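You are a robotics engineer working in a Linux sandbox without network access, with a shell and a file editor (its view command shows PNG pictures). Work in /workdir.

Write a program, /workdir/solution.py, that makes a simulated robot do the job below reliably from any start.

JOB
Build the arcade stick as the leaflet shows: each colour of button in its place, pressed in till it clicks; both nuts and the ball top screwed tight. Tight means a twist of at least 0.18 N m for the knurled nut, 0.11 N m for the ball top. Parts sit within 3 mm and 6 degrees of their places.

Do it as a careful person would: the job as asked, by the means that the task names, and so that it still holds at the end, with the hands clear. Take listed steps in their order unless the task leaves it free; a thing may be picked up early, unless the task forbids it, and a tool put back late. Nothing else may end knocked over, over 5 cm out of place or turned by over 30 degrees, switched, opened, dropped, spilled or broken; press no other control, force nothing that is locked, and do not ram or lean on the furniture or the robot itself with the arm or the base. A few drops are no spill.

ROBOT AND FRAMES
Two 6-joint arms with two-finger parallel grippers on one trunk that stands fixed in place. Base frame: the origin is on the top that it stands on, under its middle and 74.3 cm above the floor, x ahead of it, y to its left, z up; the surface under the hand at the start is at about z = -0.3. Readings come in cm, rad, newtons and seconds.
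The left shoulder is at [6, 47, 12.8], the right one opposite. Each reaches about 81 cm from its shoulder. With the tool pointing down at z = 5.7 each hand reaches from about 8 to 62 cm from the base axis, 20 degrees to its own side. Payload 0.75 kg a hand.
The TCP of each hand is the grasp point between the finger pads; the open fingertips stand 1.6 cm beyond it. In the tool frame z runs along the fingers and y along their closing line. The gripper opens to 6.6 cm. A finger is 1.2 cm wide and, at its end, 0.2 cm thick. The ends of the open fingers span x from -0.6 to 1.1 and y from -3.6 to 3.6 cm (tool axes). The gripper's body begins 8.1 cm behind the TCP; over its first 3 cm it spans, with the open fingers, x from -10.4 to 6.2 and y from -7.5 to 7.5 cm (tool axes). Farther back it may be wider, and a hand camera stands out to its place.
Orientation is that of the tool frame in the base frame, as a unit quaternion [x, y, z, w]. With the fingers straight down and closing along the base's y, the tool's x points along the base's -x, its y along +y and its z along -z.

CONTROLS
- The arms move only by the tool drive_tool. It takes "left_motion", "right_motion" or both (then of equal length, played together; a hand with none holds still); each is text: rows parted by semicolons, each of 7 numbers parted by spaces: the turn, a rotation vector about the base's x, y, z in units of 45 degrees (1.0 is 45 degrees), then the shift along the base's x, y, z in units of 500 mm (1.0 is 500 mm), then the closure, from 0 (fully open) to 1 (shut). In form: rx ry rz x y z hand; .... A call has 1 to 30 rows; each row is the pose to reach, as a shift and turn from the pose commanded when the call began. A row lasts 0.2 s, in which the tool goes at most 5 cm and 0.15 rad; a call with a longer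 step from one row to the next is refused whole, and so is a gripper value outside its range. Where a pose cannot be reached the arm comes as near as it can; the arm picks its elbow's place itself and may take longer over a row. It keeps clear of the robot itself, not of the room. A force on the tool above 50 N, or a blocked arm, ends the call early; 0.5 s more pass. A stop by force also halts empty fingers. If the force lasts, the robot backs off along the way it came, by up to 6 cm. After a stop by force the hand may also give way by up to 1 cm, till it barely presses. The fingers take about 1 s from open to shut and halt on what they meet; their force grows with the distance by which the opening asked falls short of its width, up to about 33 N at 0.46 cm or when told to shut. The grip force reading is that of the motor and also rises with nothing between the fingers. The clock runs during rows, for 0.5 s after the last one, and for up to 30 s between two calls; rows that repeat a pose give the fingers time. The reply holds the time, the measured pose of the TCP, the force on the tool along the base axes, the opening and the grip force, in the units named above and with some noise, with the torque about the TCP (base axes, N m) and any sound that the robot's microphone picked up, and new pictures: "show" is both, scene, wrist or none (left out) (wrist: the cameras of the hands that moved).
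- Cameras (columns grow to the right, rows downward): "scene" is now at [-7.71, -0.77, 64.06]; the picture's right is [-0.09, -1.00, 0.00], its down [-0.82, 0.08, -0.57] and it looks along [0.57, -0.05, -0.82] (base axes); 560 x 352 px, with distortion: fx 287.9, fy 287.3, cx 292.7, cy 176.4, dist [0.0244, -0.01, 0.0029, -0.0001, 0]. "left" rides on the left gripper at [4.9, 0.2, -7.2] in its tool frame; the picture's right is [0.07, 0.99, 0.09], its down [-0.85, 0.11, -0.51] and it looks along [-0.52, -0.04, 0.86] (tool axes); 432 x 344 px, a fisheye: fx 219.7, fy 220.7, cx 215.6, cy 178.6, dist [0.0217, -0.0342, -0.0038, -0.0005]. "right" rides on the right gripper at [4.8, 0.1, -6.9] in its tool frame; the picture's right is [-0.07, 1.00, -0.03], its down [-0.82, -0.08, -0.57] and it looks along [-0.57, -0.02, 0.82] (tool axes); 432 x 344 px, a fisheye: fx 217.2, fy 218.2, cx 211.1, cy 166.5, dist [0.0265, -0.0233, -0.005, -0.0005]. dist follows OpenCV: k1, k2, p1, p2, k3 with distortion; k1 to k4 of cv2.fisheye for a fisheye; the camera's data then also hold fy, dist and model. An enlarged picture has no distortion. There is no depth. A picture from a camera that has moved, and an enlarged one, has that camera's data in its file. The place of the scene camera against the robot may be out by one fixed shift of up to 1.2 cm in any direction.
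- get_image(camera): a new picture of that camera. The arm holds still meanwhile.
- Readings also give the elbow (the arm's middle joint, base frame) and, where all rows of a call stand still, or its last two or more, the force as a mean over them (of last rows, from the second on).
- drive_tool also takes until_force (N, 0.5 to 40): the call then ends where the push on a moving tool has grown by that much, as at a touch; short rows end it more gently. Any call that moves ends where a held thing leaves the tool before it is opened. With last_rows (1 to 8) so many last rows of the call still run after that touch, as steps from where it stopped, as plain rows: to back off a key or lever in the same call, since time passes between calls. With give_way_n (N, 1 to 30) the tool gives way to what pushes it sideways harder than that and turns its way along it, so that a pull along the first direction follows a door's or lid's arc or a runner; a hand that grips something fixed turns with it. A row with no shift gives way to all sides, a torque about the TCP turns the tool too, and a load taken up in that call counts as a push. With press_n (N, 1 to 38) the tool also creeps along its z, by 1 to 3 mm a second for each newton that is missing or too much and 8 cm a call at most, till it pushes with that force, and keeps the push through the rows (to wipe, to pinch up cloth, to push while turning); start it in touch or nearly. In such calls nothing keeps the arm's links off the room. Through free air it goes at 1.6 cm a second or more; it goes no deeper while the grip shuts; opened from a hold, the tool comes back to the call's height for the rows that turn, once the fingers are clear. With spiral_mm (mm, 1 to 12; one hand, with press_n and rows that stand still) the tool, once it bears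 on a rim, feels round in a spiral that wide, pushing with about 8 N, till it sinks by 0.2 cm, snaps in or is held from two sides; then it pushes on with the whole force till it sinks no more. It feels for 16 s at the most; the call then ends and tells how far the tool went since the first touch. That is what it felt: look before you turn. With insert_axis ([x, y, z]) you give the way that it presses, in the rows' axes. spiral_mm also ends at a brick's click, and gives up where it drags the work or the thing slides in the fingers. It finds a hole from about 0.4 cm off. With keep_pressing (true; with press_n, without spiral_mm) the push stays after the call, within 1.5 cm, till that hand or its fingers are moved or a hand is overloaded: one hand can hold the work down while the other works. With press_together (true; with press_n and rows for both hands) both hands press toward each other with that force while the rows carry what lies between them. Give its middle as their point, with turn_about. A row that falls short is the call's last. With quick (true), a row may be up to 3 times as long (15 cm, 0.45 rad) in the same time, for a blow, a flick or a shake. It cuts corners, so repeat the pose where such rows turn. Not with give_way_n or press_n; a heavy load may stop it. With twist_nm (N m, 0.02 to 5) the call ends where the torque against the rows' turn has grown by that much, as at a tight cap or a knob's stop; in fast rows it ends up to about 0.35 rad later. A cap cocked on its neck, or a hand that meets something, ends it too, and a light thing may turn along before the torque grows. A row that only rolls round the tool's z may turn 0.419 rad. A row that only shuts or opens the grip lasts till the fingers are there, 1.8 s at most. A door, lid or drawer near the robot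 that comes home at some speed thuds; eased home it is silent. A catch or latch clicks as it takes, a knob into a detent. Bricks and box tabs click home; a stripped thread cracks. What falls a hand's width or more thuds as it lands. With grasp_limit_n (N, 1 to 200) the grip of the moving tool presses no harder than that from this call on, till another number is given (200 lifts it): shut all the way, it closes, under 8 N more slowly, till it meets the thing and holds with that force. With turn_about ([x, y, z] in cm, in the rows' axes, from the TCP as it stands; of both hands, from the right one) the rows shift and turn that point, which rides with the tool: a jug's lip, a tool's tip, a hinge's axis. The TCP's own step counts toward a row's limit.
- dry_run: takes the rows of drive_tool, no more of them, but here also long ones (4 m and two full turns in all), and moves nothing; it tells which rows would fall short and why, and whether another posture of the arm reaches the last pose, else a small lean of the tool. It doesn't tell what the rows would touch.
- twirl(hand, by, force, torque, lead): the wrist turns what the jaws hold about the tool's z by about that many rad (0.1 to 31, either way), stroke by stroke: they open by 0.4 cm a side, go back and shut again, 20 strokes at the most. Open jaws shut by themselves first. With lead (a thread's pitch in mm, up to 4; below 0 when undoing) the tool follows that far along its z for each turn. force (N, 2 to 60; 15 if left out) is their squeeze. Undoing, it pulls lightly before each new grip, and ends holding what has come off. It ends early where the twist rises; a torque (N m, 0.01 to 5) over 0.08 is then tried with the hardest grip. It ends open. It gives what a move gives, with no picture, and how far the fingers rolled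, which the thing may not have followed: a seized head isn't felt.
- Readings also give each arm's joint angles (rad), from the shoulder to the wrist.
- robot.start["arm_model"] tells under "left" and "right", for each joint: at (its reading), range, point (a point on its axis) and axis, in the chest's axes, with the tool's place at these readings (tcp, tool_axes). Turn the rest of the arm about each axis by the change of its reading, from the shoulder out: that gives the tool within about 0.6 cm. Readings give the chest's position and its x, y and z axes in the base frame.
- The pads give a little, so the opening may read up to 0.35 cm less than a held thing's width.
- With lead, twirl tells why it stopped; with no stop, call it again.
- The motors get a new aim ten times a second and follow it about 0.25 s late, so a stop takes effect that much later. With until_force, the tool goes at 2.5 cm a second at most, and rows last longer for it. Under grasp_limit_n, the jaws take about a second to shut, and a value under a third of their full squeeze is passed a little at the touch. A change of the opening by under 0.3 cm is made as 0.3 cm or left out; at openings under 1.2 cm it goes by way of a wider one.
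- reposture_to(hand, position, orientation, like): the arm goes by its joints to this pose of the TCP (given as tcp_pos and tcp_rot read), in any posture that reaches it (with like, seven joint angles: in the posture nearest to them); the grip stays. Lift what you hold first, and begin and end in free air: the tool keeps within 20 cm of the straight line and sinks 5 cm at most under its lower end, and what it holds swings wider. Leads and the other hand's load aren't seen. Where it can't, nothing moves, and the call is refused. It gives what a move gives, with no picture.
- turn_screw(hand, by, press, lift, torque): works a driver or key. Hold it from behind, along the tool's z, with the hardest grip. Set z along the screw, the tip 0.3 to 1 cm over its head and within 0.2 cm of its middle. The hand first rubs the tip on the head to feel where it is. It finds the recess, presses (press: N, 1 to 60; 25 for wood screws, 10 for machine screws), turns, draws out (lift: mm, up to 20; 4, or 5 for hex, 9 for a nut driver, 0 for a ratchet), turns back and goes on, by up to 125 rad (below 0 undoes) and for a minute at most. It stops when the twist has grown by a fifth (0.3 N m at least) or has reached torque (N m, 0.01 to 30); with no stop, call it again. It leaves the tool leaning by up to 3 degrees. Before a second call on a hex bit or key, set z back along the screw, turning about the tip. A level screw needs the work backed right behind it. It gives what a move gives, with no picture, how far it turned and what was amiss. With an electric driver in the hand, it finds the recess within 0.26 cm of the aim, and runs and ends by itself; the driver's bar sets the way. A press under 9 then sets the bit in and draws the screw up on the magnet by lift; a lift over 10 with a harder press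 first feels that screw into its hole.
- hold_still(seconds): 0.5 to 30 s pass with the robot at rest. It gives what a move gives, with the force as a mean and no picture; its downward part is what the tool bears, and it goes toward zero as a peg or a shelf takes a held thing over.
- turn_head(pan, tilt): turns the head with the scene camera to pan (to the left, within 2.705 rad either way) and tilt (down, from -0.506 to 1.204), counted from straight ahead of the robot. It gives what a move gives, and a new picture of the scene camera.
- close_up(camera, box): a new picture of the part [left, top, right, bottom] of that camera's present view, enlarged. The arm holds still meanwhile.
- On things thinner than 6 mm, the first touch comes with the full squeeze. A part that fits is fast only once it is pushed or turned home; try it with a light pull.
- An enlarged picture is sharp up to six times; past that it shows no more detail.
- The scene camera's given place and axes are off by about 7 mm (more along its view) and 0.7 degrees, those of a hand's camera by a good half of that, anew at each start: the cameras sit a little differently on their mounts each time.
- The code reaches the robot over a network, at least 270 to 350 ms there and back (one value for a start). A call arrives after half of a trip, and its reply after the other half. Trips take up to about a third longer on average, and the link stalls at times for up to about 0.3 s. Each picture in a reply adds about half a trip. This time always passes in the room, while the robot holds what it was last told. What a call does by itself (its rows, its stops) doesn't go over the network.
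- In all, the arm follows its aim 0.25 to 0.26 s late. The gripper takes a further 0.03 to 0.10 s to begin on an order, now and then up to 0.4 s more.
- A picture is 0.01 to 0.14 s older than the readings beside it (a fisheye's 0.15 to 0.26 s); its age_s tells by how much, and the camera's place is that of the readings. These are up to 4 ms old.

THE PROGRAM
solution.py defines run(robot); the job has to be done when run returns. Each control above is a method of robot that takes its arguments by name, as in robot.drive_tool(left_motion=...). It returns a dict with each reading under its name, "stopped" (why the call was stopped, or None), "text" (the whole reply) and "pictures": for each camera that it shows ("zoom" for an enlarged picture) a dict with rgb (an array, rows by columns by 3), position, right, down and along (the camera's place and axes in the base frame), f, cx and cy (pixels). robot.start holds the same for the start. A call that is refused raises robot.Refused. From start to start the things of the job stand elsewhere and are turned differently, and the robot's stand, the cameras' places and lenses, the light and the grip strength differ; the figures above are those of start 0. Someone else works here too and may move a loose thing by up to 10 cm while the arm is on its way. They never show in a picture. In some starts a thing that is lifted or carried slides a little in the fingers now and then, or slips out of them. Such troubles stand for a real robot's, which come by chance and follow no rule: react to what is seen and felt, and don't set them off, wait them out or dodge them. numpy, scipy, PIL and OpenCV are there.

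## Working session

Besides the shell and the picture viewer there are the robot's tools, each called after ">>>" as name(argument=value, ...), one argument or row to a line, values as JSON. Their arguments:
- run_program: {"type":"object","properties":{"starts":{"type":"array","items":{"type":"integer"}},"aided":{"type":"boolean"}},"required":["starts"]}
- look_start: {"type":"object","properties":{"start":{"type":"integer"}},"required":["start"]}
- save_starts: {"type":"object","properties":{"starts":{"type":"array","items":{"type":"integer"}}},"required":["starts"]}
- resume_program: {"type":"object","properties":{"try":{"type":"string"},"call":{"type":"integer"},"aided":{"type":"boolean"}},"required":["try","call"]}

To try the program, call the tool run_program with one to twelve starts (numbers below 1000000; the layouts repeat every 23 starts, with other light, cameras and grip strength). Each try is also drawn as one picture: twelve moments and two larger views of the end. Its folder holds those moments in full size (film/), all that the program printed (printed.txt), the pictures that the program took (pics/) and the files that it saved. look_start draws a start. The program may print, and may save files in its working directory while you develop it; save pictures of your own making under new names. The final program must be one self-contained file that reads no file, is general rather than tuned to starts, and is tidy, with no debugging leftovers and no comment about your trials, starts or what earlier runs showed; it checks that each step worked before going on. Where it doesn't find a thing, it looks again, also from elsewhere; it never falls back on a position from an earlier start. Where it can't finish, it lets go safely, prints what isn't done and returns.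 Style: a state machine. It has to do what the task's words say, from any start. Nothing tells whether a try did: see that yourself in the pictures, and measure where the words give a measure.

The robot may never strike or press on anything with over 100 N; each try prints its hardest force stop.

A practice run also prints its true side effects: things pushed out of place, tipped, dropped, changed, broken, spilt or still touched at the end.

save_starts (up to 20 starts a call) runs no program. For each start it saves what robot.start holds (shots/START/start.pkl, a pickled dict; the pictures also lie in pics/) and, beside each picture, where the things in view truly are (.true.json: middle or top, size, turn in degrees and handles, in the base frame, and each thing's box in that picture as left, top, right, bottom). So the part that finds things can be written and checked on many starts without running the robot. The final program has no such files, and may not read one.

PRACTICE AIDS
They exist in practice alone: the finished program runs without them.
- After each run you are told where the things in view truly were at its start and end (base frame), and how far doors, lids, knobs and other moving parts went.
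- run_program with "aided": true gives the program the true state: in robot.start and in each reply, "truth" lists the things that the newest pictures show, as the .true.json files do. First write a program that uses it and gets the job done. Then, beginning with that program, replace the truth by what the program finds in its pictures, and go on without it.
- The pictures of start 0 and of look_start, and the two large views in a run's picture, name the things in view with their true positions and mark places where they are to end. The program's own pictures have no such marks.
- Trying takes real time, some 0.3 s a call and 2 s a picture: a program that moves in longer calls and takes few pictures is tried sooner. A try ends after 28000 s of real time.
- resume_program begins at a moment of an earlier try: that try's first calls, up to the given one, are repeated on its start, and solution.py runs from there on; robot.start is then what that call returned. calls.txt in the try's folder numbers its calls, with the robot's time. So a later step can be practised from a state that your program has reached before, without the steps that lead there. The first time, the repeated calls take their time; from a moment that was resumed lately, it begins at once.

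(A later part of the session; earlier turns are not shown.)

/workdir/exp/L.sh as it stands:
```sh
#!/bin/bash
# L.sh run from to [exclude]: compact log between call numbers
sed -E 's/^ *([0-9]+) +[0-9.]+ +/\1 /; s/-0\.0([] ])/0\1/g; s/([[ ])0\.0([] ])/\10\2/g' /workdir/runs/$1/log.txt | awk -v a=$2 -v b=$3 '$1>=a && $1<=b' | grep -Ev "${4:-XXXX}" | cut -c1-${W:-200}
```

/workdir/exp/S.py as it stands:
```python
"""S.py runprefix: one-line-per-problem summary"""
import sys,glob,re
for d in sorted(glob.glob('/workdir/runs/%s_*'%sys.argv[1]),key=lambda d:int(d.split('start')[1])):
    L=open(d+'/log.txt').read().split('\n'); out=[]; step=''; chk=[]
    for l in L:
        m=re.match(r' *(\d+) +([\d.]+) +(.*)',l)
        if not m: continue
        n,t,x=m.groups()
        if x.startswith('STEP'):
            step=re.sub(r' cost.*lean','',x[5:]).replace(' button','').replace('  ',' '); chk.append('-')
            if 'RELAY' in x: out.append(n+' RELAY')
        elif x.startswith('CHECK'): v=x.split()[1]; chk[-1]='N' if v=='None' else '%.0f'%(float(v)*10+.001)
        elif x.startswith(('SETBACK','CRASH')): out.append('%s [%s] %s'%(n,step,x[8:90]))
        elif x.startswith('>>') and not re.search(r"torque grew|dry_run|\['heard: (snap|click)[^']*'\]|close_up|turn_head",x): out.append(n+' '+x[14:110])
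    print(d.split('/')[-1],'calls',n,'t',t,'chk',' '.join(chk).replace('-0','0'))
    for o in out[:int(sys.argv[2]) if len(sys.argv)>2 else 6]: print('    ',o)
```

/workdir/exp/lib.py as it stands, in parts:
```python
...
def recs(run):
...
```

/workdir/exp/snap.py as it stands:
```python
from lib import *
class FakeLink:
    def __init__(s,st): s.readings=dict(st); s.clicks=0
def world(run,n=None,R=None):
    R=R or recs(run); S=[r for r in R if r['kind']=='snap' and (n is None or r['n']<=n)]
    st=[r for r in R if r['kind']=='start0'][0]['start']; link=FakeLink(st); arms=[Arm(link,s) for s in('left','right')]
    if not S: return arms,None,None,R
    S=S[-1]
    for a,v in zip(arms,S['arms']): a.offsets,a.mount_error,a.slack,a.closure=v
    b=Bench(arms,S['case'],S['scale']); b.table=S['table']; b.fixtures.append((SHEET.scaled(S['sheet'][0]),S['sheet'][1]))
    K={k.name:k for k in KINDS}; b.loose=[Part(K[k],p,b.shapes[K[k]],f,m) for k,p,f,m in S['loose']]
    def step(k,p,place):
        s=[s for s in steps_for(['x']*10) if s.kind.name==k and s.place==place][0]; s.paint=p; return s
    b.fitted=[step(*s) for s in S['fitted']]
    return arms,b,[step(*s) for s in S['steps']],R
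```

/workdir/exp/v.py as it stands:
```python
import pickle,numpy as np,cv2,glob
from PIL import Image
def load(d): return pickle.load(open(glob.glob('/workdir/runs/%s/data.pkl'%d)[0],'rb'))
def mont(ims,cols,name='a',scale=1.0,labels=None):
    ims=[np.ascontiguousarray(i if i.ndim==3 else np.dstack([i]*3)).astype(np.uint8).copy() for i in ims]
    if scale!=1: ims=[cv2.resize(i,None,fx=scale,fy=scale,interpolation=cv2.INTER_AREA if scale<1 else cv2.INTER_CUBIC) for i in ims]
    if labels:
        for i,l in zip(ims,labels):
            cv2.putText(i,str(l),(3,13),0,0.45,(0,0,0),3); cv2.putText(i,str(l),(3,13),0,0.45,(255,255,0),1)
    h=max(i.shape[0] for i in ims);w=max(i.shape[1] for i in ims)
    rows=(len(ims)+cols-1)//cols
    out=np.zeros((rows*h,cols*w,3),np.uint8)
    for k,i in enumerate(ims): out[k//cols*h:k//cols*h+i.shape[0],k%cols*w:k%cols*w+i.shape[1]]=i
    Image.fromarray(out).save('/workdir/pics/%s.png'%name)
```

>>> run_program(
  starts=[0,3,6,8,12,13,14,15,16,17,18,19],
  aided=true,
)

```text
start 0: the program ran to its end; ended at 2363 s after 1085 calls; force stops 0; side effects: none; picture: runs/025_start0/film.png
truly, at the start (base frame, cm): arcade stick case middle [33.0, -11.4, 3.3], turned 178.0 degrees; joystick unit middle [25.7, 34.2, 4.0], turned -159.0 degrees; square gate middle [17.8, 10.7, 0.1], turned -98.0 degrees; mounting plate middle [35.2, 20.1, 1.6], turned -62.0 degrees; dust washer middle [35.7, 10.5, 1.3], turned -62.0 degrees; shaft sleeve middle [48.9, 27.8, 1.2], turned 97.0 degrees; knurled nut middle [14.0, 33.0, 0.4], turned 166.0 degrees; knurled nut middle [21.7, 26.2, 0.4], turned 93.0 degrees; ball top middle [34.1, 33.2, 1.4], turned -11.0 degrees; large arcade button middle [20.7, -33.4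, 1.2], turned -169.0 degrees; large arcade button middle [50.8, -51.8, 1.2], turned -83.0 degrees; large arcade button middle [56.9, -35.6, 1.2], turned -115.0 degrees; large arcade button middle [25.0, -45.9, 1.2], turned 73.0 degrees; large arcade button middle [48.3, -27.9, 1.2], turned -122.0 degrees; large arcade button middle [36.5, -55.3, 1.2], turned 50.0 degrees; large arcade button middle [40.8, -44.9, 1.2], turned -11.0 degrees
truly, at the end (base frame, cm): arcade stick case middle [29.7, -21.1, 3.3], turned 145.0 degrees; joystick unit middle [38.8, -26.3, 5.9], turned 145.0 degrees; square gate middle [38.8, -26.3, 4.6], turned -124.0 degrees; mounting plate middle [38.7, -26.4, 5.4], turned 145.0 degrees; dust washer middle [35.7, 10.5, 1.3], turned -62.0 degrees; shaft sleeve middle [48.9, 27.8, 1.2], turned 97.0 degrees; knurled nut middle [33.8, -34.2, 5.8], turned -121.0 degrees; knurled nut middle [31.7, -32.5, 5.8], turned -37.0 degrees; ball top middle [34.1, 33.2, 1.4], turned -11.0 degrees; large arcade button middle [21.4, -11.0, 4.6], turned 167.0 degrees; large arcade button middle [24.9, -14.4, 4.6], turned -160.0 degrees; large arcade button middle [22.1, -18.5, 4.6], turned -122.0 degrees; large arcade button middle [28.8, -17.2, 4.6], turned 88.0 degrees; large arcade button middle [33.5, -18.8, 4.6], turned -104.0 degrees; large arcade button middle [18.6, -15.1, 4.6], turned 54.0 degrees; large arcade button middle [26.1, -21.2, 4.6], turned 8.0 degrees
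GRASP: something is in the hand's way
GRASP: something is in the hand's way
GRASP: the fingers did not close on the square gate
SCREW: the fingers get no hold on the knurled nut
SCREW: the fingers get no hold on the knurled nut
SCREW: the fingers get no hold on the knurled nut
SCREW: the fingers get no hold on the knurled nut
CHECK: the knurled nut is not in its seat
SCREW: something is in the hand's way
SCREW: the fingers get no hold on the knurled nut
SCREW: a move was stopped: stopped in row 4 (right hand): the arm was blocked (hand on something outside); the commanded pose is now the measured one
SCREW: something is in the hand's way
CHECK: the knurled nut is not in its seat
Not done: knurled nut, knurled nut, dust washer, shaft sleeve, ball top

start 3: the program ran to its end; ended at 804 s after 405 calls; force stops 0; side effects: none; picture: runs/025_start3/film.png
truly, at the start (base frame, cm): arcade stick case middle [40.0, 5.9, 3.2], turned -83.0 degrees; joystick unit middle [25.3, 5.3, 3.8], turned -1.0 degrees; square gate middle [16.8, 1.1, 0.0], turned -145.0 degrees; mounting plate middle [37.2, 41.9, 1.5], turned -73.0 degrees; dust washer middle [33.4, 32.8, 1.2], turned 111.0 degrees; shaft sleeve middle [24.6, 31.7, 1.2], turned 56.0 degrees; knurled nut middle [34.4, 53.4, 0.3], turned -112.0 degrees; knurled nut middle [53.0, 41.8, 0.3], turned 101.0 degrees; ball top middle [52.9, -19.3, 1.3], turned 149.0 degrees; large arcade button middle [24.5, -23.2, 1.1], turned 161.0 degrees; large arcade button middle [24.1, 24.0, 1.1], turned 177.0 degrees; large arcade button middle [37.9, -26.1, 1.1], turned 128.0 degrees; large arcade button middle [36.2, -17.8, 1.1], turned 55.0 degrees; large arcade button middle [28.2, -13.2, 1.1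], turned -116.0 degrees; large arcade button middle [59.1, -19.3, 1.1], turned 161.0 degrees; large arcade button middle [9.1, -18.2, 1.1], turned 118.0 degrees
truly, at the end (base frame, cm): arcade stick case middle [40.0, 5.9, 3.2], turned -83.0 degrees; joystick unit middle [25.3, 5.3, 3.8], turned -1.0 degrees; square gate middle [16.8, 1.1, 0.0], turned -145.0 degrees; mounting plate middle [37.2, 41.9, 1.5], turned -73.0 degrees; dust washer middle [33.4, 32.8, 1.2], turned 111.0 degrees; shaft sleeve middle [24.6, 31.7, 1.2], turned 56.0 degrees; knurled nut middle [34.4, 53.4, 0.3], turned -112.0 degrees; knurled nut middle [53.0, 41.8, 0.3], turned 101.0 degrees; ball top middle [52.9, -19.3, 1.3], turned 149.0 degrees; large arcade button middle [40.6, 7.8, 4.4], turned 168.0 degrees; large arcade button middle [42.4, 3.3, 4.4], turned 177.0 degrees; large arcade button middle [42.9, -1.3, 4.4], turned 152.0 degrees; large arcade button middle [42.7, -6.0, 4.4], turned 60.0 degrees; large arcade button middle [35.9, 7.2, 4.4], turned -132.0 degrees; large arcade button middle [37.7, 2.7, 4.5], turned -150.0 degrees; large arcade button middle [9.1, -18.2, 1.1], turned 118.0 degrees
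INSERT: something is in the hand's way
PRESS: something is in the hand's way
GRASP: something is in the hand's way
PRESS: something is in the hand's way
PRESS: something is in the hand's way
PRESS: something is in the hand's way
PRESS: something is in the hand's way
PRESS: something is in the hand's way
PRESS: something is in the hand's way
PRESS: something is in the hand's way
PRESS: something is in the hand's way
PRESS: something is in the hand's way
Not done: white large button, yellow large button, green large button, joystick unit, square gate, mounting plate, knurled nut, knurled nut, dust washer, shaft sleeve, ball top

start 6: the program ran to its end; ended at 2371 s after 1161 calls; force stops 0; side effects: none; picture: runs/025_start6/film.png
truly, at the start (base frame, cm): arcade stick case middle [30.5, -1.2, 2.9], turned -85.0 degrees; joystick unit middle [7.8, 29.6, 3.5], turned 154.0 degrees; square gate middle [18.1, 25.7, -0.2], turned 9.0 degrees; mounting plate middle [34.7, 28.8, 1.3], turned -103.0 degrees; dust washer middle [30.9, 20.9, 1.0], turned 110.0 degrees; shaft sleeve middle [11.2, 15.5, 0.9], turned -84.0 degrees; knurled nut middle [15.9, 37.9, 0.1], turned -149.0 degrees; knurled nut middle [5.1, 16.0, 0.1], turned 65.0 degrees; ball top middle [19.5, -33.7, 1.0], turned -126.0 degrees; large arcade button middle [45.2, -25.2, 0.9], turned -119.0 degrees; large arcade button middle [12.1, -15.5, 0.9], turned -65.0 degrees; large arcade button middle [30.4, -37.9, 0.9], turned -75.0 degrees; large arcade button middle [32.1, -25.8, 0.9], turned -58.0 degrees; large arcade button middle [16.2, -24.4, 0.9], turned 26.0 degrees; large arcade button middle [46.7, -14.6, 0.9], turned 133.0 degrees; large arcade button middle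 [39.6, -45.2, 0.9], turned 164.0 degrees
truly, at the end (base frame, cm): arcade stick case middle [30.4, -1.2, 2.9], turned -85.0 degrees; square gate middle [28.7, 8.7, 4.1], turned 4.0 degrees; mounting plate middle [28.8, 8.6, 4.8], turned -85.0 degrees; dust washer middle [28.7, 8.7, 5.2], turned 119.0 degrees; shaft sleeve middle [28.7, 8.7, 6.9], turned -58.0 degrees; knurled nut middle [23.6, 8.3, 5.8], turned 34.0 degrees; knurled nut middle [33.9, 9.1, 5.8], turned -64.0 degrees; ball top middle [28.7, 8.7, 10.1], turned -146.0 degrees; large arcade button middle [31.0, 0.6, 4.1], turned -87.0 degrees; large arcade button middle [28.3, -8.8, 4.1], turned -83.0 degrees; large arcade button middle [32.9, -8.4, 4.1], turned -40.0 degrees; large arcade button middle [27.9, -4.2, 4.1], turned 56.0 degrees; large arcade button middle [26.3, 0.3, 4.1], turned 6.0 degrees; large arcade button middle [32.5, -13.1, 4.1], turned 149.0 degrees; large arcade button middle [32.6, -3.8, 4.1], turned -117.0 degrees; large arcade button middle [27.8, -13.4, 4.1], turned 73.0 degrees
INSERT: something is in the hand's way
GRASP: something is in the hand's way
The arcade stick is built.

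start 8: the program ran to its end; ended at 2409 s after 1189 calls; force stops 0; side effects: none; picture: runs/025_start8/film.png
truly, at the start (base frame, cm): arcade stick case middle [39.0, -6.8, 2.8], turned -95.0 degrees; joystick unit middle [17.4, 17.4, 3.5], turned -179.0 degrees; square gate middle [8.9, 24.1, -0.4], turned 51.0 degrees; mounting plate middle [39.4, 25.4, 1.1], turned -63.0 degrees; dust washer middle [39.6, 15.9, 0.8], turned -63.0 degrees; shaft sleeve middle [26.4, 37.4, 0.7], turned -157.0 degrees; knurled nut middle [26.0, 18.7, -0.1], turned 114.0 degrees; knurled nut middle [48.5, 36.3, -0.1], turned 80.0 degrees; ball top middle [23.8, 42.5, 0.9], turned -43.0 degrees; large arcade button middle [26.4, -35.9, 0.7], turned -98.0 degrees; large arcade button middle [45.6, -37.0, 0.7], turned -10.0 degrees; large arcade button middle [54.1, -44.4, 0.7], turned 128.0 degrees; large arcade button middle [35.1, -32.5, 0.7], turned -126.0 degrees; large arcade button middle [11.7, -0.9, 0.7], turned 86.0 degrees; large arcade button middle [23.9, -5.3, 0.7], turned -124.0 degrees; large arcade button middle [63.0, -29.2, 0.7], turned 177.0 degrees
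truly, at the end (base frame, cm): arcade stick case middle [38.0, -7.0, 2.8], turned -100.0 degrees; joystick unit middle [39.0, 3.4, 5.4], turned 169.0 degrees; square gate middle [39.0, 3.4, 4.1], turned -10.0 degrees; mounting plate middle [39.0, 3.3, 4.8], turned 80.0 degrees; dust washer middle [39.0, 3.4, 5.3], turned -33.0 degrees; shaft sleeve middle [39.0, 3.4, 7.0], turned 172.0 degrees; knurled nut middle [33.7, 4.3, 5.8], turned -63.0 degrees; knurled nut middle [44.3, 2.4, 5.8], turned -121.0 degrees; ball top middle [39.0, 3.4, 10.3], turned -14.0 degrees; large arcade button middle [32.2, -18.7, 4.1], turned -62.0 degrees; large arcade button middle [39.5, -10.2, 4.1], turned 38.0 degrees; large arcade button middle [38.7, -15.0, 4.1], turned 161.0 degrees; large arcade button middle [37.0, -19.5, 4.1], turned -118.0 degrees; large arcade button middle [34.3, -4.5, 4.1], turned 31.0 degrees; large arcade button middle [34.7, -9.4, 4.1], turned -124.0 degrees; large arcade button middle [33.9, -14.1, 4.1], turned -45.0 degrees
GRASP: the blue small button is not where it was
GRASP: the green large button is not where it was
GRASP: the green large button is not where it was
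GRASP: the shaft sleeve is not where it was
The arcade stick is built.

start 12: the program ran to its end; ended at 310 s after 160 calls; force stops 0; side effects: none; picture: runs/025_start12/film.png
truly, at the start (base frame, cm): arcade stick case middle [34.3, 8.6, 3.2], turned -77.0 degrees; joystick unit middle [7.0, 20.1, 3.8], turned -104.0 degrees; square gate middle [48.7, 25.1, 0.2], turned -168.0 degrees; mounting plate middle [33.2, 38.4, 1.6], turned -82.0 degrees; dust washer middle [30.5, 30.0, 1.3], turned -82.0 degrees; shaft sleeve middle [58.0, 34.8, 1.2], turned -105.0 degrees; knurled nut middle [36.5, 48.0, 0.5], turned -38.0 degrees; knurled nut middle [16.9, 31.8, 0.5], turned -170.0 degrees; ball top middle [31.1, 54.5, 1.4], turned -33.0 degrees; large arcade button middle [55.1, -14.8, 1.2], turned -17.0 degrees; large arcade button middle [31.1, -28.1, 1.2], turned -129.0 degrees; large arcade button middle [46.4, -27.9, 1.2], turned -83.0 degrees; large arcade button middle [28.6, -14.8, 1.2], turned 77.0 degrees; large arcade button middle [51.3, -5.5, 1.2], turned 16.0 degrees; large arcade button middle [22.0, -33.6, 1.2], turned -161.0 degrees; large arcade button middle [48.5, -18.1, 1.2], turned 68.0 degrees
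truly, at the end (base frame, cm): arcade stick case middle [34.3, 8.6, 3.2], turned -77.0 degrees; joystick unit middle [7.0, 20.1, 3.8], turned -104.0 degrees; square gate middle [48.7, 25.1, 0.2], turned -168.0 degrees; mounting plate middle [33.2, 38.4, 1.6], turned -82.0 degrees; dust washer middle [30.5, 30.0, 1.3], turned -82.0 degrees; shaft sleeve middle [58.0, 34.8, 1.2], turned -105.0 degrees; knurled nut middle [36.5, 48.0, 0.5], turned -38.0 degrees; knurled nut middle [16.9, 31.8, 0.5], turned -170.0 degrees; ball top middle [31.1, 54.5, 1.4], turned -33.0 degrees; large arcade button middle [55.1, -14.8, 1.2], turned -17.0 degrees; large arcade button middle [31.1, -28.1, 1.2], turned -129.0 degrees; large arcade button middle [46.4, -27.9, 1.2], turned -83.0 degrees; large arcade button middle [28.6, -14.8, 1.2], turned 77.0 degrees; large arcade button middle [51.3, -5.5, 1.2], turned 16.0 degrees; large arcade button middle [22.0, -33.6, 1.2], turned -161.0 degrees; large arcade button middle [48.5, -18.1, 1.2], turned 68.0 degrees
INSERT: a pose is out of reach
INSERT: a pose is out of reach
INSERT: a pose is out of reach
INSERT: a pose is out of reach
INSERT: a pose is out of reach
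INSERT: a pose is out of reach
INSERT: a pose is out of reach
INSERT: a pose is out of reach
INSERT: a pose is out of reach
INSERT: a pose is out of reach
Not done: blue small button, green large button, yellow large button, red large button, white large button, red large button, white large button, yellow large button, green large button, joystick unit, square gate, mounting plate, knurled nut, knurled nut, dust washer, shaft sleeve, ball top

start 13: the program ran to its end; ended at 2119 s after 1058 calls; force stops 0; side effects: none; picture: runs/025_start13/film.png
truly, at the start (base frame, cm): arcade stick case middle [34.3, 9.4, 3.0], turned -101.0 degrees; joystick unit middle [13.1, 14.9, 3.7], turned 25.0 degrees; square gate middle [32.8, 53.7, -0.2], turned 151.0 degrees; mounting plate middle [42.9, 39.5, 1.3], turned -101.0 degrees; dust washer middle [37.2, 31.8, 1.0], turned -101.0 degrees; shaft sleeve middle [41.8, 47.9, 0.9], turned 103.0 degrees; knurled nut middle [14.8, 27.8, 0.1], turned 175.0 degrees; knurled nut middle [31.3, 43.0, 0.1], turned 110.0 degrees; ball top middle [24.5, 52.3, 1.0], turned -178.0 degrees; large arcade button middle [25.8, -19.3, 0.9], turned 153.0 degrees; large arcade button middle [32.5, -20.2, 0.9], turned 26.0 degrees; large arcade button middle [7.4, -14.7, 0.9], turned 36.0 degrees; large arcade button middle [15.0, 5.2, 0.9], turned 52.0 degrees; large arcade button middle [14.3, -1.9, 0.9], turned -78.0 degrees; large arcade button middle [25.1, -11.1, 0.9], turned -85.0 degrees; large arcade button middle [46.7, -16.3, 0.9], turned 100.0 degrees
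truly, at the end (base frame, cm): arcade stick case middle [34.6, 9.4, 3.0], turned -102.0 degrees; joystick unit middle [35.9, 19.7, 5.5], turned 77.0 degrees; square gate middle [35.9, 19.8, 4.3], turned 167.0 degrees; mounting plate middle [35.9, 19.7, 5.0], turned -102.0 degrees; dust washer middle [35.9, 19.8, 5.4], turned -115.0 degrees; shaft sleeve middle [35.9, 19.8, 7.1], turned 63.0 degrees; knurled nut middle [30.6, 20.8, 6.0], turned 20.0 degrees; knurled nut middle [41.3, 18.6, 6.0], turned -104.0 degrees; ball top middle [35.9, 19.7, 10.5], turned -29.0 degrees; large arcade button middle [28.5, -2.1, 4.3], turned 127.0 degrees; large arcade button middle [36.1, 6.1, 4.3], turned 46.0 degrees; large arcade button middle [31.0, 12.0, 4.3], turned 67.0 degrees; large arcade button middle [31.3, 7.1, 4.3], turned 72.0 degrees; large arcade button middle [35.1, 1.4, 4.3], turned -119.0 degrees; large arcade button middle [33.3, -3.1, 4.3], turned -91.0 degrees; large arcade button middle [30.3, 2.4, 4.3], turned 103.0 degrees
GRASP: the green large button is not where it was
INSERT: something is in the hand's way
INSERT: something is in the hand's way
SCREW: a move was stopped: stopped in row 3 (left hand): the held thing left the tool; the commanded pose is now the measured one
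The arcade stick is built.

start 14: the program ran to its end; ended at 675 s after 312 calls; force stops 0; side effects: none; picture: runs/025_start14/film.png
truly, at the start (base frame, cm): arcade stick case middle [33.3, -2.9, 3.1], turned -91.0 degrees; joystick unit middle [18.0, 20.8, 3.7], turned -133.0 degrees; square gate middle [21.5, 41.5, 0.1], turned -77.0 degrees; mounting plate middle [37.4, 27.6, 1.5], turned -90.0 degrees; dust washer middle [33.6, 19.5, 1.2], turned -90.0 degrees; shaft sleeve middle [47.9, 7.1, 1.2], turned -169.0 degrees; knurled nut middle [50.4, 32.4, 0.4], turned 85.0 degrees; knurled nut middle [32.7, 46.0, 0.4], turned -87.0 degrees; ball top middle [9.7, 29.0, 1.3], turned 39.0 degrees; large arcade button middle [18.2, -3.2, 1.2], turned 157.0 degrees; large arcade button middle [32.7, -31.6, 1.2], turned -97.0 degrees; large arcade button middle [42.6, -50.0, 1.2], turned 15.0 degrees; large arcade button middle [43.3, -32.1, 1.2], turned 150.0 degrees; large arcade button middle [15.3, 11.8, 1.2], turned 67.0 degrees; large arcade button middle [9.4, -25.0, 1.2], turned 54.0 degrees; large arcade button middle [12.0, -17.2, 1.2], turned -86.0 degrees
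truly, at the end (base frame, cm): arcade stick case middle [33.1, -3.1, 3.1], turned -92.0 degrees; joystick unit middle [18.0, 20.8, 3.7], turned -133.0 degrees; square gate middle [21.5, 41.5, 0.1], turned -77.0 degrees; mounting plate middle [37.4, 27.6, 1.5], turned -90.0 degrees; dust washer middle [33.6, 19.5, 1.2], turned -90.0 degrees; shaft sleeve middle [47.9, 7.1, 1.2], turned -169.0 degrees; knurled nut middle [50.4, 32.4, 0.4], turned 85.0 degrees; knurled nut middle [32.7, 46.0, 0.4], turned -87.0 degrees; ball top middle [9.7, 29.0, 1.3], turned 39.0 degrees; large arcade button middle [33.9, -1.4, 4.3], turned 173.0 degrees; large arcade button middle [34.9, -5.7, 5.4], turned -51.0 degrees; large arcade button middle [42.6, -50.0, 1.2], turned 15.0 degrees; large arcade button middle [43.3, -32.1, 1.2], turned 150.0 degrees; large arcade button middle [15.3, 11.8, 1.2], turned 67.0 degrees; large arcade button middle [9.4, -25.0, 1.2], turned 54.0 degrees; large arcade button middle [19.3, -24.8, 1.2], turned -146.0 degrees
GRASP: the blue small button is not where it was
PRESS: something is in the hand's way
CHECK: the yellow large button is not in its seat
INSERT: something is in the hand's way
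INSERT: something is in the hand's way
INSERT: something is in the hand's way
INSERT: something is in the hand's way
INSERT: something is in the hand's way
GRASP: the yellow large button is not where it was
INSERT: something is in the hand's way
INSERT: something is in the hand's way
Not done: yellow large button, red large button, white large button, red large button, white large button, yellow large button, green large button, joystick unit, square gate, mounting plate, knurled nut, knurled nut, dust washer, shaft sleeve, ball top

start 15: the program ran to its end; ended at 2158 s after 1080 calls; force stops 0; side effects: none; picture: runs/025_start15/film.png
truly, at the start (base frame, cm): arcade stick case middle [32.8, -12.1, 3.4], turned -88.0 degrees; joystick unit middle [26.8, 39.2, 4.0], turned 109.0 degrees; square gate middle [8.2, 11.6, 0.2], turned -177.0 degrees; mounting plate middle [29.5, 22.8, 1.7], turned -91.0 degrees; dust washer middle [25.3, 14.6, 1.4], turned -91.0 degrees; shaft sleeve middle [44.4, 17.9, 1.3], turned -86.0 degrees; knurled nut middle [13.4, 31.9, 0.5], turned -5.0 degrees; knurled nut middle [44.5, 13.0, 0.5], turned 101.0 degrees; ball top middle [45.8, 37.3, 1.5], turned 139.0 degrees; large arcade button middle [8.6, -10.3, 1.3], turned 56.0 degrees; large arcade button middle [24.5, -51.2, 1.3], turned -122.0 degrees; large arcade button middle [42.3, -41.2, 1.3], turned 48.0 degrees; large arcade button middle [26.0, -42.5, 1.3], turned 154.0 degrees; large arcade button middle [17.5, -33.2, 1.3], turned -112.0 degrees; large arcade button middle [12.2, -17.9, 1.3], turned -70.0 degrees; large arcade button middle [32.9, -38.8, 1.3], turned -30.0 degrees
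truly, at the end (base frame, cm): arcade stick case middle [32.8, -12.1, 3.4], turned -89.0 degrees; joystick unit middle [31.8, -2.1, 5.8], turned 0.0 degrees; mounting plate middle [31.7, -2.2, 5.3], turned -88.0 degrees; dust washer middle [31.7, -2.1, 5.7], turned -75.0 degrees; shaft sleeve middle [31.7, -2.1, 7.4], turned -112.0 degrees; knurled nut middle [26.6, -2.3, 6.3], turned -39.0 degrees; knurled nut middle [37.0, -2.0, 6.3], turned -145.0 degrees; ball top middle [31.8, -2.1, 10.6], turned -152.0 degrees; large arcade button middle [29.6, -24.2, 4.6], turned 15.0 degrees; large arcade button middle [34.9, -14.9, 4.6], turned -39.0 degrees; large arcade button middle [35.0, -19.5, 4.6], turned 105.0 degrees; large arcade button middle [34.3, -24.1, 4.6], turned 180.0 degrees; large arcade button middle [28.8, -10.4, 4.6], turned -128.0 degrees; large arcade button middle [30.2, -15.0, 4.6], turned -97.0 degrees; large arcade button middle [30.3, -19.6, 4.6], turned 2.0 degrees; large arcade button middle [33.6, -10.3, 4.6], turned -112.0 degrees
INSERT: something is in the hand's way
INSERT: the shaft sleeve catches on its way in
The arcade stick is built.

start 16: the program ran to its end; ended at 2475 s after 1153 calls; force stops 0; side effects: none; picture: runs/025_start16/film.png
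truly, at the start (base frame, cm): arcade stick case middle [33.4, 4.6, 2.9], turned -89.0 degrees; joystick unit middle [20.5, 41.5, 3.6], turned 58.0 degrees; square gate middle [16.9, 19.5, -0.5], turned -109.0 degrees; mounting plate middle [39.4, 35.7, 1.1], turned -105.0 degrees; dust washer middle [33.3, 28.5, 0.8], turned 95.0 degrees; shaft sleeve middle [16.2, 5.5, 0.7], turned -40.0 degrees; knurled nut middle [26.1, 49.8, -0.1], turned 121.0 degrees; knurled nut middle [11.5, 32.5, -0.1], turned 11.0 degrees; ball top middle [47.8, -1.1, 0.9], turned 25.0 degrees; large arcade button middle [13.0, -19.1, 0.7], turned -139.0 degrees; large arcade button middle [29.0, -26.0, 0.7], turned 31.0 degrees; large arcade button middle [38.1, -26.8, 0.7], turned -106.0 degrees; large arcade button middle [32.1, -35.8, 0.7], turned 149.0 degrees; large arcade button middle [48.9, -36.7, 0.7], turned 33.0 degrees; large arcade button middle [10.1, -26.8, 0.7], turned 157.0 degrees; large arcade button middle [48.7, 47.1, 0.7], turned 105.0 degrees
truly, at the end (base frame, cm): arcade stick case middle [33.3, 4.7, 2.9], turned -89.0 degrees; joystick unit middle [32.3, 15.4, 5.5], turned 0.0 degrees; square gate middle [32.3, 15.4, 4.2], turned 180.0 degrees; mounting plate middle [32.3, 15.5, 4.9], turned -89.0 degrees; dust washer middle [32.2, 15.4, 5.4], turned 101.0 degrees; shaft sleeve middle [32.2, 15.4, 7.1], turned -15.0 degrees; knurled nut middle [26.7, 15.3, 6.0], turned -20.0 degrees; knurled nut middle [37.9, 15.5, 6.0], turned -25.0 degrees; ball top middle [32.3, 15.4, 10.6], turned 104.0 degrees; large arcade button middle [29.8, -8.2, 4.2], turned -179.0 degrees; large arcade button middle [30.6, -3.3, 4.2], turned 28.0 degrees; large arcade button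 middle [35.6, -3.2, 4.2], turned -81.0 degrees; large arcade button middle [34.9, -8.2, 4.2], turned 177.0 degrees; large arcade button middle [29.1, 6.5, 4.2], turned 63.0 degrees; large arcade button middle [30.5, 1.6, 4.2], turned -127.0 degrees; large arcade button middle [35.5, 1.7, 4.2], turned 47.0 degrees
The arcade stick is built.

start 17: the program ran to its end; ended at 2423 s after 1189 calls; force stops 0; side effects: none; picture: runs/025_start17/film.png
truly, at the start (base frame, cm): arcade stick case middle [34.0, -3.1, 3.2], turned -89.0 degrees; joystick unit middle [16.3, 9.3, 3.8], turned 38.0 degrees; square gate middle [44.8, 38.6, 0.1], turned 45.0 degrees; mounting plate middle [29.7, 33.2, 1.5], turned -84.0 degrees; dust washer middle [26.5, 24.7, 1.2], turned -84.0 degrees; shaft sleeve middle [47.3, 22.4, 1.2], turned 13.0 degrees; knurled nut middle [17.4, 30.7, 0.4], turned -8.0 degrees; knurled nut middle [15.0, 17.3, 0.4], turned -144.0 degrees; ball top middle [7.8, 31.8, 1.3], turned -145.0 degrees; large arcade button middle [10.7, -21.0, 1.2], turned -65.0 degrees; large arcade button middle [15.7, -14.3, 1.2], turned 28.0 degrees; large arcade button middle [22.7, -32.1, 1.2], turned -103.0 degrees; large arcade button middle [18.8, -22.0, 1.2], turned -9.0 degrees; large arcade button middle [15.2, -2.5, 1.2], turned 10.0 degrees; large arcade button middle [36.8, -29.9, 1.2], turned 57.0 degrees; large arcade button middle [3.1, -31.1, 1.2], turned -100.0 degrees
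truly, at the end (base frame, cm): arcade stick case middle [33.9, -3.0, 3.2], turned -88.0 degrees; joystick unit middle [32.8, 6.9, 5.6], turned 1.0 degrees; square gate middle [32.8, 6.9, 4.4], turned 0.0 degrees; mounting plate middle [32.7, 6.8, 5.1], turned -88.0 degrees; dust washer middle [32.8, 6.9, 5.5], turned -66.0 degrees; shaft sleeve middle [32.8, 6.9, 7.1], turned -14.0 degrees; knurled nut middle [27.7, 6.8, 6.0], turned -69.0 degrees; knurled nut middle [38.0, 7.0, 6.0], turned -176.0 degrees; ball top middle [32.8, 6.9, 10.3], turned -156.0 degrees; large arcade button middle [30.7, -15.0, 4.4], turned -92.0 degrees; large arcade button middle [35.9, -5.7, 4.4], turned 32.0 degrees; large arcade button middle [30.0, -1.3, 4.4], turned -105.0 degrees; large arcade button middle [35.4, -14.9, 4.4], turned -23.0 degrees; large arcade button middle [36.1, -10.3, 4.4], turned -15.0 degrees; large arcade button middle [31.3, -5.8, 4.4], turned 86.0 degrees; large arcade button middle [31.4, -10.4, 4.4], turned -146.0 degrees
GRASP: the blue small button is not where it was
SCREW: something is in the hand's way
INSERT: the shaft sleeve catches on its way in
The arcade stick is built.

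start 18: the program ran to its end; ended at 2417 s after 1161 calls; force stops 0; side effects: none; picture: runs/025_start18/film.png
truly, at the start (base frame, cm): arcade stick case middle [37.0, 3.7, 3.2], turned -77.0 degrees; joystick unit middle [18.3, 4.5, 3.8], turned -5.0 degrees; square gate middle [14.6, 30.0, 0.3], turned -177.0 degrees; mounting plate middle [35.2, 36.7, 1.7], turned -95.0 degrees; dust washer middle [30.8, 29.3, 1.4], turned -95.0 degrees; shaft sleeve middle [50.0, 46.8, 1.3], turned 40.0 degrees; knurled nut middle [19.4, 17.1, 0.6], turned -121.0 degrees; knurled nut middle [31.4, 46.3, 0.6], turned 137.0 degrees; ball top middle [49.2, 28.6, 1.5], turned 84.0 degrees; large arcade button middle [59.7, -27.5, 1.3], turned 81.0 degrees; large arcade button middle [65.8, -22.1, 1.3], turned -20.0 degrees; large arcade button middle [61.7, -14.9, 1.3], turned 118.0 degrees; large arcade button middle [32.9, -39.5, 1.3], turned 79.0 degrees; large arcade button middle [9.7, -32.2, 1.3], turned -157.0 degrees; large arcade button middle [8.2, -9.4, 1.3], turned -71.0 degrees; large arcade button middle [53.8, -14.3, 1.3], turned 90.0 degrees
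truly, at the end (base frame, cm): arcade stick case middle [37.1, 2.6, 3.2], turned -77.0 degrees; joystick unit middle [34.3, 11.6, 5.5], turned 11.0 degrees; square gate middle [34.3, 11.6, 4.4], turned -168.0 degrees; mounting plate middle [34.3, 11.6, 5.0], turned -77.0 degrees; dust washer middle [34.3, 11.6, 5.4], turned -66.0 degrees; shaft sleeve middle [34.3, 11.6, 6.9], turned -14.0 degrees; knurled nut middle [29.6, 10.5, 5.9], turned -96.0 degrees; knurled nut middle [39.1, 12.6, 5.9], turned 131.0 degrees; ball top middle [34.3, 11.6, 10.0], turned 98.0 degrees; large arcade button middle [37.5, 4.4, 4.3], turned 112.0 degrees; large arcade button middle [36.2, -4.7, 4.3], turned 12.0 degrees; large arcade button middle [33.2, 3.4, 4.3], turned 128.0 degrees; large arcade button middle [40.7, -8.1, 4.3], turned 134.0 degrees; large arcade button middle [40.5, -3.7, 4.3], turned -159.0 degrees; large arcade button middle [35.2, -0.5, 4.3], turned -18.0 degrees; large arcade button middle [39.5, 0.5, 4.3], turned 133.0 degrees
INSERT: something is in the hand's way
SCREW: a move was stopped: stopped in row 4 (left hand): the held thing left the tool; the commanded pose is now the measured one
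The arcade stick is built.

start 19: the program ran to its end; ended at 856 s after 419 calls; force stops 0; side effects: none; picture: runs/025_start19/film.png
truly, at the start (base frame, cm): arcade stick case middle [41.9, 14.0, 2.8], turned -92.0 degrees; joystick unit middle [22.8, 54.6, 3.4], turned -176.0 degrees; square gate middle [20.0, 31.9, -0.2], turned -176.0 degrees; mounting plate middle [45.7, 46.3, 1.2], turned 76.0 degrees; dust washer middle [42.5, 38.1, 0.9], turned 84.0 degrees; shaft sleeve middle [28.4, 39.8, 0.9], turned 118.0 degrees; knurled nut middle [20.3, 46.9, 0.1], turned 73.0 degrees; knurled nut middle [40.8, 59.3, 0.1], turned -18.0 degrees; ball top middle [40.3, -10.0, 1.0], turned -38.0 degrees; large arcade button middle [22.7, -7.3, 0.9], turned 70.0 degrees; large arcade button middle [26.5, 12.6, 0.9], turned 37.0 degrees; large arcade button middle [13.2, -10.0, 0.9], turned -48.0 degrees; large arcade button middle [41.8, -20.4, 0.9], turned 40.0 degrees; large arcade button middle [23.4, -24.6, 0.9], turned 10.0 degrees; large arcade button middle [57.8, -22.3, 0.9], turned 129.0 degrees; large arcade button middle [2.1, -16.2, 0.9], turned -35.0 degrees
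truly, at the end (base frame, cm): arcade stick case middle [41.5, 13.6, 2.8], turned -93.0 degrees; joystick unit middle [22.8, 54.6, 3.4], turned -176.0 degrees; square gate middle [20.0, 31.9, -0.2], turned -176.0 degrees; mounting plate middle [45.7, 46.3, 1.2], turned 76.0 degrees; dust washer middle [42.5, 38.1, 0.9], turned 84.0 degrees; shaft sleeve middle [28.4, 39.8, 0.9], turned 118.0 degrees; knurled nut middle [20.3, 46.9, 0.1], turned 73.0 degrees; knurled nut middle [40.8, 59.3, 0.1], turned -18.0 degrees; ball top middle [40.3, -10.0, 1.0], turned -38.0 degrees; large arcade button middle [42.4, 15.3, 4.0], turned 102.0 degrees; large arcade button middle [43.3, 10.8, 4.0], turned 31.0 degrees; large arcade button middle [43.0, 6.4, 4.0], turned -36.0 degrees; large arcade button middle [38.8, 11.1, 4.0], turned 64.0 degrees; large arcade button middle [37.9, 15.6, 4.0], turned 61.0 degrees; large arcade button middle [42.0, 2.0, 4.0], turned 154.0 degrees; large arcade button middle [38.5, 6.7, 4.1], turned -83.0 degrees
GRASP: the yellow large button is not where it was
INSERT: a pose is out of reach
INSERT: a pose is out of reach
INSERT: a pose is out of reach
INSERT: a pose is out of reach
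INSERT: a pose is out of reach
PRESS: something is in the hand's way
PRESS: a pose is out of reach
PRESS: a pose is out of reach
PRESS: a pose is out of reach
Not done: yellow large button, green large button, joystick unit, square gate, mounting plate, knurled nut, knurled nut, dust washer, shaft sleeve, ball top
```

```bash
cd /workdir; python3 exp/S.py 025 4 | cut -c1-150
```

```text
025_start0 calls 1085 t 2362.3 chk 1 1 3 1 2 1 2 1 0 2 - -4 - - - 0 - 0 - N - N
     368 RELAY
     410 [square gate right -0.00 r 59 52] grasp something is in the hand's way
     417 [square gate right -0.00 r 59 52] grasp something is in the hand's way
     429 [square gate right -0.00 r 59 52] grasp the fingers did not close on the square gate
025_start3 calls 405 t 803.4 chk 1 2 1 1 1 2 1 - 1
     221 [red large right 0.08 r 38 58] insert something is in the hand's way
     238 [red large right 0.08 r 38 58] press something is in the hand's way
     312 [white large right 0.08 r 60 59] grasp something is in the hand's way
     346 [white large right 0.08 r 59 59] press something is in the hand's way
025_start6 calls 1161 t 2371.0 chk 2 1 4 1 3 2 2 0 2 5 -1 -1 0 0 - 1 0 2 1
     124 [blue small left 0.52 r 19 68] insert something is in the hand's way
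     671 ["left hand out of reach, approached as far as the arm can: row 28 (row 28: the arm would meet t
     672 ["left hand out of reach, approached as far as the arm can: row 2 (row 2: the arm would meet the
     674 ["left hand out of reach, approached as far as the arm can: row 2 (row 2: the arm would meet the
025_start8 calls 1189 t 2409.2 chk - -1 3 - 1 1 2 2 2 1 2 - 2 -4 0 0 2 1 0 - 1 1
     101 [blue small right -0.16 r 16 51] grasp the blue small button is not where it was
     169 [green large right -0.00 r 24 54] grasp the green large button is not where it was
     468 [green large right -0.00 r 24 40] grasp the green large button is not where it was
     933 [shaft sleeve left -0.00 r 23 55] grasp the shaft sleeve is not where it was
025_start12 calls 160 t 310.1 chk 2 - -
     132 [blue small right 0.08 r 53 59] insert a pose is out of reach
     133 [blue small right 0.08 r 53 59] insert a pose is out of reach
     134 [blue small right 0.08 r 53 59] insert a pose is out of reach
     135 [blue small right 0.08 r 53 59] insert a pose is out of reach
025_start13 calls 1058 t 2118.6 chk 2 4 - 1 2 3 2 1 1 2 4 -1 0 0 0 0 -1 0 -1
     147 [green large right 0.38 r 34 65] grasp the green large button is not where it was
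     164 [green large right 0.38 r 38 65] insert something is in the hand's way
     200 [yellow large right 0.16 r 37 61] insert something is in the hand's way
     629 ['stopped in row 3 (left hand): the held thing left the tool; the commanded pose is now the meas
025_start14 calls 312 t 675.2 chk - 2 2 2 N - - -
     85 [blue small right -0.00 r 51 51] grasp the blue small button is not where it was
     227 [yellow large right -0.00 r 32 51] press something is in the hand's way
     233 [yellow large right -0.00 r 32 51] check the yellow large button is not in its seat
     247 [yellow large right -0.00 r 31 51] insert something is in the hand's way
025_start15 calls 1080 t 2157.7 chk 2 3 4 2 5 2 3 2 2 3 -2 0 0 1 2 0 0 1
     441 [mounting plate left -0.00 r 34 56] insert something is in the hand's way
     858 [shaft sleeve left -0.00 r 48 56] insert the shaft sleeve catches on its way in
025_start16 calls 1153 t 2474.4 chk 4 2 1 1 4 2 3 1 2 3 -1 0 0 0 0 0 1 -2
025_start17 calls 1189 t 2422.9 chk 4 - 2 5 1 5 2 4 3 3 5 -1 0 1 1 1 -1 -3 1
     115 [blue small right -0.00 r 35 48] grasp the blue small button is not where it was
     622 [knurled nut left -0.00 r 31 51] screw something is in the hand's way
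     905 [shaft sleeve left -0.00 r 47 48] insert the shaft sleeve catches on its way in
025_start18 calls 1161 t 2417.1 chk 2 3 1 1 2 2 2 1 1 2 -2 -1 1 1 -1 1 1 0
     93 [blue small right 0.16 r 34 60] insert something is in the hand's way
     865 ['stopped in row 4 (left hand): the held thing left the tool; the commanded pose is now the meas
     865 [knurled nut left -0.00 r 33 42] screw a move was stopped: stopped in row 4 (left hand): the held thing left the to
025_start19 calls 419 t 855.5 chk 1 1 4 1 4 1 - 4 1 - - 2
     269 RELAY
     348 [yellow large right 0.26 r 31 63] grasp the yellow large button is not where it was
     363 [yellow large right 0.26 r 28 63] insert a pose is out of reach
     364 [yellow large right 0.26 r 28 63] insert a pose is out of reach
```

```bash
cd /workdir; export W=125; exp/L.sh 025_start14 203 250 ' case '; echo; exp/L.sh 025_start3 218 240 ' case | held '; exp/L.sh 025_start3 335 356 ' case | held '; cat exp/g30.py
```

```text
204 held 0.57 [0.1 0 0.1 0 0.1 0] open 3.15/3.30
204 sight miss [-0.8 0.5 0] z 1.38 TRUE [0.6 -1.8] z [6.2, 9.3] tilt 3
205 settle 1 [0.6 0.1 -0.3]
206 held 0.58 [0.1 0 0.1 0 0 0.0] open 3.15/3.30
206 sight miss [-0.5 0 0] z 0.37 TRUE [-0.4 -1.8] z [5.2, 8.4] tilt 3
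207 trim 6 miss [-0.8 -1.3 0] z 0.26 F 2
208 trim 4 miss [-0.1 0.2 0] z 0.06 F 2
209 sink 6 miss [0.8 0.9 0] z -0.29 F 4
210 sink 6 miss [0.7 0.5 0] z -0.32 F 6
211 sink 8 miss [0.7 0.5 0] z -0.32 F 8
212 sink 10 sway 1.0 miss [0.6 0.1 0] z -0.34 F 9
213 sink 11 sway 1.5 miss [0.8 -0.8 0] z -0.42 F 6
214 release miss [0.6 -0.4 0] z -0.42
218 CHECK None panel z 4.62 TRUE [-0.3 1.2] z [2.8, 7.9] tilt 37
221 CHECK None panel z 4.63 TRUE [-0.3 1.2] z [2.8, 7.9] tilt 37
224 CHECK 1.14 panel z 4.67 TRUE [-0.4 1.2] z [2.8, 7.9] tilt 37
227 SETBACK press something is in the hand's way
233 CHECK None panel z 4.64 TRUE [-2.3 2.2] z [3.2, 7.8] tilt 40
233 SETBACK check the yellow large button is not in its seat
237 search 25 squa-yel 100 (21,41); moun-pla 100 (37,27); ball-red 95 (9,28); shaf-bla 94 (48,7); dust-red 86 (33,19); larg-y
237 STEP yellow large button right cost 0 lean -0.00  r 31 51
239 hover 0.78 [1.5 5.4 2.6 0.3 -0.8 0]
240 settle 1 [0 -0.1 -1.2]
241 settle 1 [-0.3 -0.3 1.8]
244 held 0.67 [1.9 0 -1.5 -0.1 -1.1 0] open 3.15/3.30
246 held 0.58 [0 -0.1 0 0 0 0] open 3.15/3.30
246 sight miss [-5.2 -0.1 0] z 2.29 TRUE [-0.4 1.2] z [2.9, 7.9] tilt 38 TRUE [4.6 -1.8] z [7.1, 10.1] tilt 1
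247 SETBACK insert something is in the hand's way

220 sight miss [1.6 2.3 0] z 1.23 TRUE [-1.0 -3.8] z [6.3, 9.4] tilt 1
221 SETBACK insert something is in the hand's way
224 sight miss [-0.2 1.8 0] z 0.92 TRUE [0 -2.8] z [6.0, 9.1] tilt 1
225 settle 1 [0.4 -0.3 0.3]
226 sight miss [-0.3 0.3 0] z 0.41 TRUE [-0.1 -1.8] z [5.5, 8.6] tilt 1
227 trim 6 miss [1.4 1.3 0] z -0.22 F -3
228 sink 6 miss [-0.7 -1.0 0] z -0.19 F -2
229 sink 8 miss [-0.4 -0.7 0] z -0.20 F -4
230 sink 10 sway 1.0 miss [-0.9 -1.6 0] z -0.46 F 3
231 release miss [-1.5 -1.5 0] z -0.60
235 CHECK -0.08 panel z 5.07 TRUE [1.0 0.2] z [3.0, 6.0] tilt 0
238 SETBACK press something is in the hand's way
335 sink 10 sway 1.0 miss [-1.1 -2.0 0] z 0.09 F 0
336 sink 11 sway 1.5 miss [-0.1 -0.1 0] z -1.10 F -4
337 release miss [-1.7 -1.8 0] z -0.49
341 CHECK 0.16 panel z 5.06 TRUE [1.1 -0.9] z [3.0, 6.0] tilt 0
346 SETBACK press something is in the hand's way
352 CHECK 0.08 panel z 5.09 TRUE [1.0 -0.9] z [3.0, 6.0] tilt 0
354 SETBACK press something is in the hand's way
from snap import *
import glob
out=[]
for d in sorted(glob.glob('../runs/%s_*'%sys.argv[1])):
    run=d.split('/')[-1]; arms,b,st,R=world(run); A={a.side:a for a in arms}
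    for r in R:
        if r['kind']=='move' and r['tag'] in('insert','grasp','screw'):
            a=A[r['side']]; P=np.array([a.chain.forward(q)[:3,3] for q in [r['q0'],*r['path']]])
            if length((P[0]-P[-1])[:2])<8: continue
            k=len(P)-1
            while length((P[k-1]-P[-1])[:2])<0.3: k-=1
            out.append((P[k,2]-P[-1,2],(r['got']-r['goal'])[2,3],length((r['got']-r['goal'])[:2,3]),length((P[-1]-a.chain.shoulder)[:2])))
o=np.array(out)
for lo,hi in((-1,.05),(.05,1),(1,2),(2,3),(3,5),(5,30)):
    for r0,r1 in((0,38),(38,70)):
        s=o[(o[:,0]>=lo)&(o[:,0]<hi)&(o[:,3]>r0)&(o[:,3]<r1)]
        if len(s): print(lo,hi,r0,len(s),'z %.2f+-%.2f min %.2f  xy %.2f max %.2f'%(s[:,1].mean(),s[:,1].std(),s[:,1].min(),s[:,2].mean(),s[:,2].max()))
```

```bash
cd /workdir/exp; cat snap.py | head -30; cat > J.py <<'E'
"""J.py run a b: joint-level view of moves (mrad)"""
from lib import *
R=recs(sys.argv[1]); F=lambda v,m=1e3:','.join('%d'%round(x*m) for x in v); C={r['n']:r for r in R if r['kind']=='call'}
for a,b in zip(sys.argv[2::2],sys.argv[3::2]):
  for r in R:
    if r['kind']=='move' and int(a)<=r['n']<=int(b):
        p=r['path']; k=max(len(p)-6,0); print(r['n'],r['tag'][:3],'el %.2f'%p[-1][2],'s0',F(r['s0'][1:3]),'want',F((p[-1]-r['q0'])[[1,2,4]]),'end',F((p[-1]-p[k])[[1,2]]),'err',F((r['q1']-p[-1])[[1,2,4]]),'s1',F(r['s1'][1:3]),'dz %.1f'%((r['got']-r['goal'])[2,3]*10),'F',F(C[r['n']]['st'][r['side']+'_ft_force'],1))
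E
python3 J.py 025_start3 219 240 336 356
```

```text
from lib import *
class FakeLink:
    def __init__(s,st): s.readings=dict(st); s.clicks=0
def world(run,n=None,R=None):
    R=R or recs(run); S=[r for r in R if r['kind']=='snap' and (n is None or r['n']<=n)]
    st=[r for r in R if r['kind']=='start0'][0]['start']; link=FakeLink(st); arms=[Arm(link,s) for s in('left','right')]
    if not S: return arms,None,None,R
    S=S[-1]
    for a,v in zip(arms,S['arms']): a.offsets,a.mount_error,a.slack,a.closure=v
    b=Bench(arms,S['case'],S['scale']); b.table=S['table']; b.fixtures.append((SHEET.scaled(S['sheet'][0]),S['sheet'][1]))
    K={k.name:k for k in KINDS}; b.loose=[Part(K[k],p,b.shapes[K[k]],f,m) for k,p,f,m in S['loose']]
    def step(k,p,place):
        s=[s for s in steps_for(['x']*10) if s.kind.name==k and s.place==place][0]; s.paint=p; return s
    b.fitted=[step(*s) for s in S['fitted']]
    return arms,b,[step(*s) for s in S['steps']],R
219 ins el 0.62 s0 -16,-8 want 733,-1337,611 end 14,3 err -2,8,3 s1 21,8 dz -1.3 F -12,-16,-4
221 ins el 0.65 s0 21,8 want 1,27,-37 end 1,11 err -4,-17,9 s1 4,8 dz 7.9 F -4,-6,0
222 rec el 0.56 s0 4,8 want 12,-72,61 end 8,-46 err -11,28,-27 s1 21,-8 dz -1.7 F -13,-16,-4
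223 ins el 0.62 s0 21,-8 want 8,24,-8 end 14,2 err 13,-12,13 s1 21,8 dz -3.7 F 2,5,5
225 ins el 0.65 s0 21,8 want -16,49,-46 end -10,32 err 4,-8,7 s1 -21,8 dz 0.3 F 14,22,2
227 ins el 0.65 s0 -21,8 want 6,0,-1 end 6,0 err -6,21,-11 s1 21,0 dz -2.8 F -11,-14,-3
228 ins el 0.67 s0 21,0 want 6,0,-9 end 6,0 err -6,1,-5 s1 28,-1 dz 3.7 F -12,-16,-2
229 ins el 0.67 s0 28,-1 want 8,0,4 end 8,0 err 2,-18,12 s1 20,18 dz 4.5 F -13,-17,-4
230 ins el 0.65 s0 20,18 want 10,0,2 end 0,0 err 10,-28,14 s1 12,28 dz 3.0 F 3,4,3
231 ins el 0.71 s0 12,28 want -33,88,-67 end -15,40 err 7,-33,22 s1 -28,41 dz 6.1 F 15,18,1
233 ins el 0.60 s0 -27,28 want 7,-88,81 end 5,-40 err 0,-22,5 s1 21,-8 dz 6.6 F -13,-17,-4
237 pre el 0.58 s0 21,-6 want 34,4,-18 end 16,0 err -1,13,-1 s1 22,8 dz -3.4 F -13,-18,-3
238 pre el 0.58 s0 22,8 want 1,-13,1 end 1,-12 err -5,-14,2 s1 5,-8 dz 7.6 F -10,-13,-4
240 rec el 0.57 s0 2,-1 want -59,13,47 end -16,1 err 6,7,13 s1 -21,8 dz -6.0 F 0,-2,-5
336 ins el 0.47 s0 5,51 want 11,0,8 end 0,0 err 27,-35,17 s1 -5,35 dz -5.3 F -6,-8,-4
337 ins el 0.66 s0 -5,35 want -114,225,-162 end -59,117 err 11,-44,28 s1 -32,52 dz 7.1 F 13,21,4
339 ins el 0.55 s0 -24,24 want 12,-95,83 end 7,-45 err 10,-46,24 s1 22,-8 dz 8.1 F -11,-18,-4
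343 pre el 0.53 s0 22,-8 want 24,29,-46 end 11,9 err 0,14,-6 s1 22,8 dz -4.2 F -6,-8,0
344 pre el 0.53 s0 22,8 want 0,-14,6 end 0,-11 err 1,-11,2 s1 -1,-8 dz 3.1 F 8,13,2
345 pre el 0.53 s0 -1,-8 want -1,11,-2 end 0,4 err 1,13,-7 s1 -1,8 dz -4.9 F 8,13,2
346 pre el 0.53 s0 -1,8 want -1,-13,7 end -1,-10 err 0,-35,21 s1 -22,-8 dz 10.4 F -4,-4,-4
348 rec el 0.51 s0 -18,-15 want -59,11,48 end -15,-1 err 4,26,-9 s1 -21,8 dz -10.5 F 10,16,0
349 rec el 0.51 s0 -21,8 want -4,-26,9 end -4,-22 err -10,-3,-7 s1 -21,-8 dz 6.8 F 12,22,4
350 rec el 1.02 s0 -21,-8 want -252,515,-318 end 3,26 err 30,7,-2 s1 20,8 dz -18.7 F 6,11,2
354 pre el 0.53 s0 20,8 want 291,-497,264 end 89,-160 err -37,16,-13 s1 22,-8 dz 17.2 F -11,-19,-3
356 rec el 0.55 s0 20,-5 want -55,3,51 end -14,-2 err 22,-39,20 s1 -21,-8 dz -0.8 F 12,18,2
```

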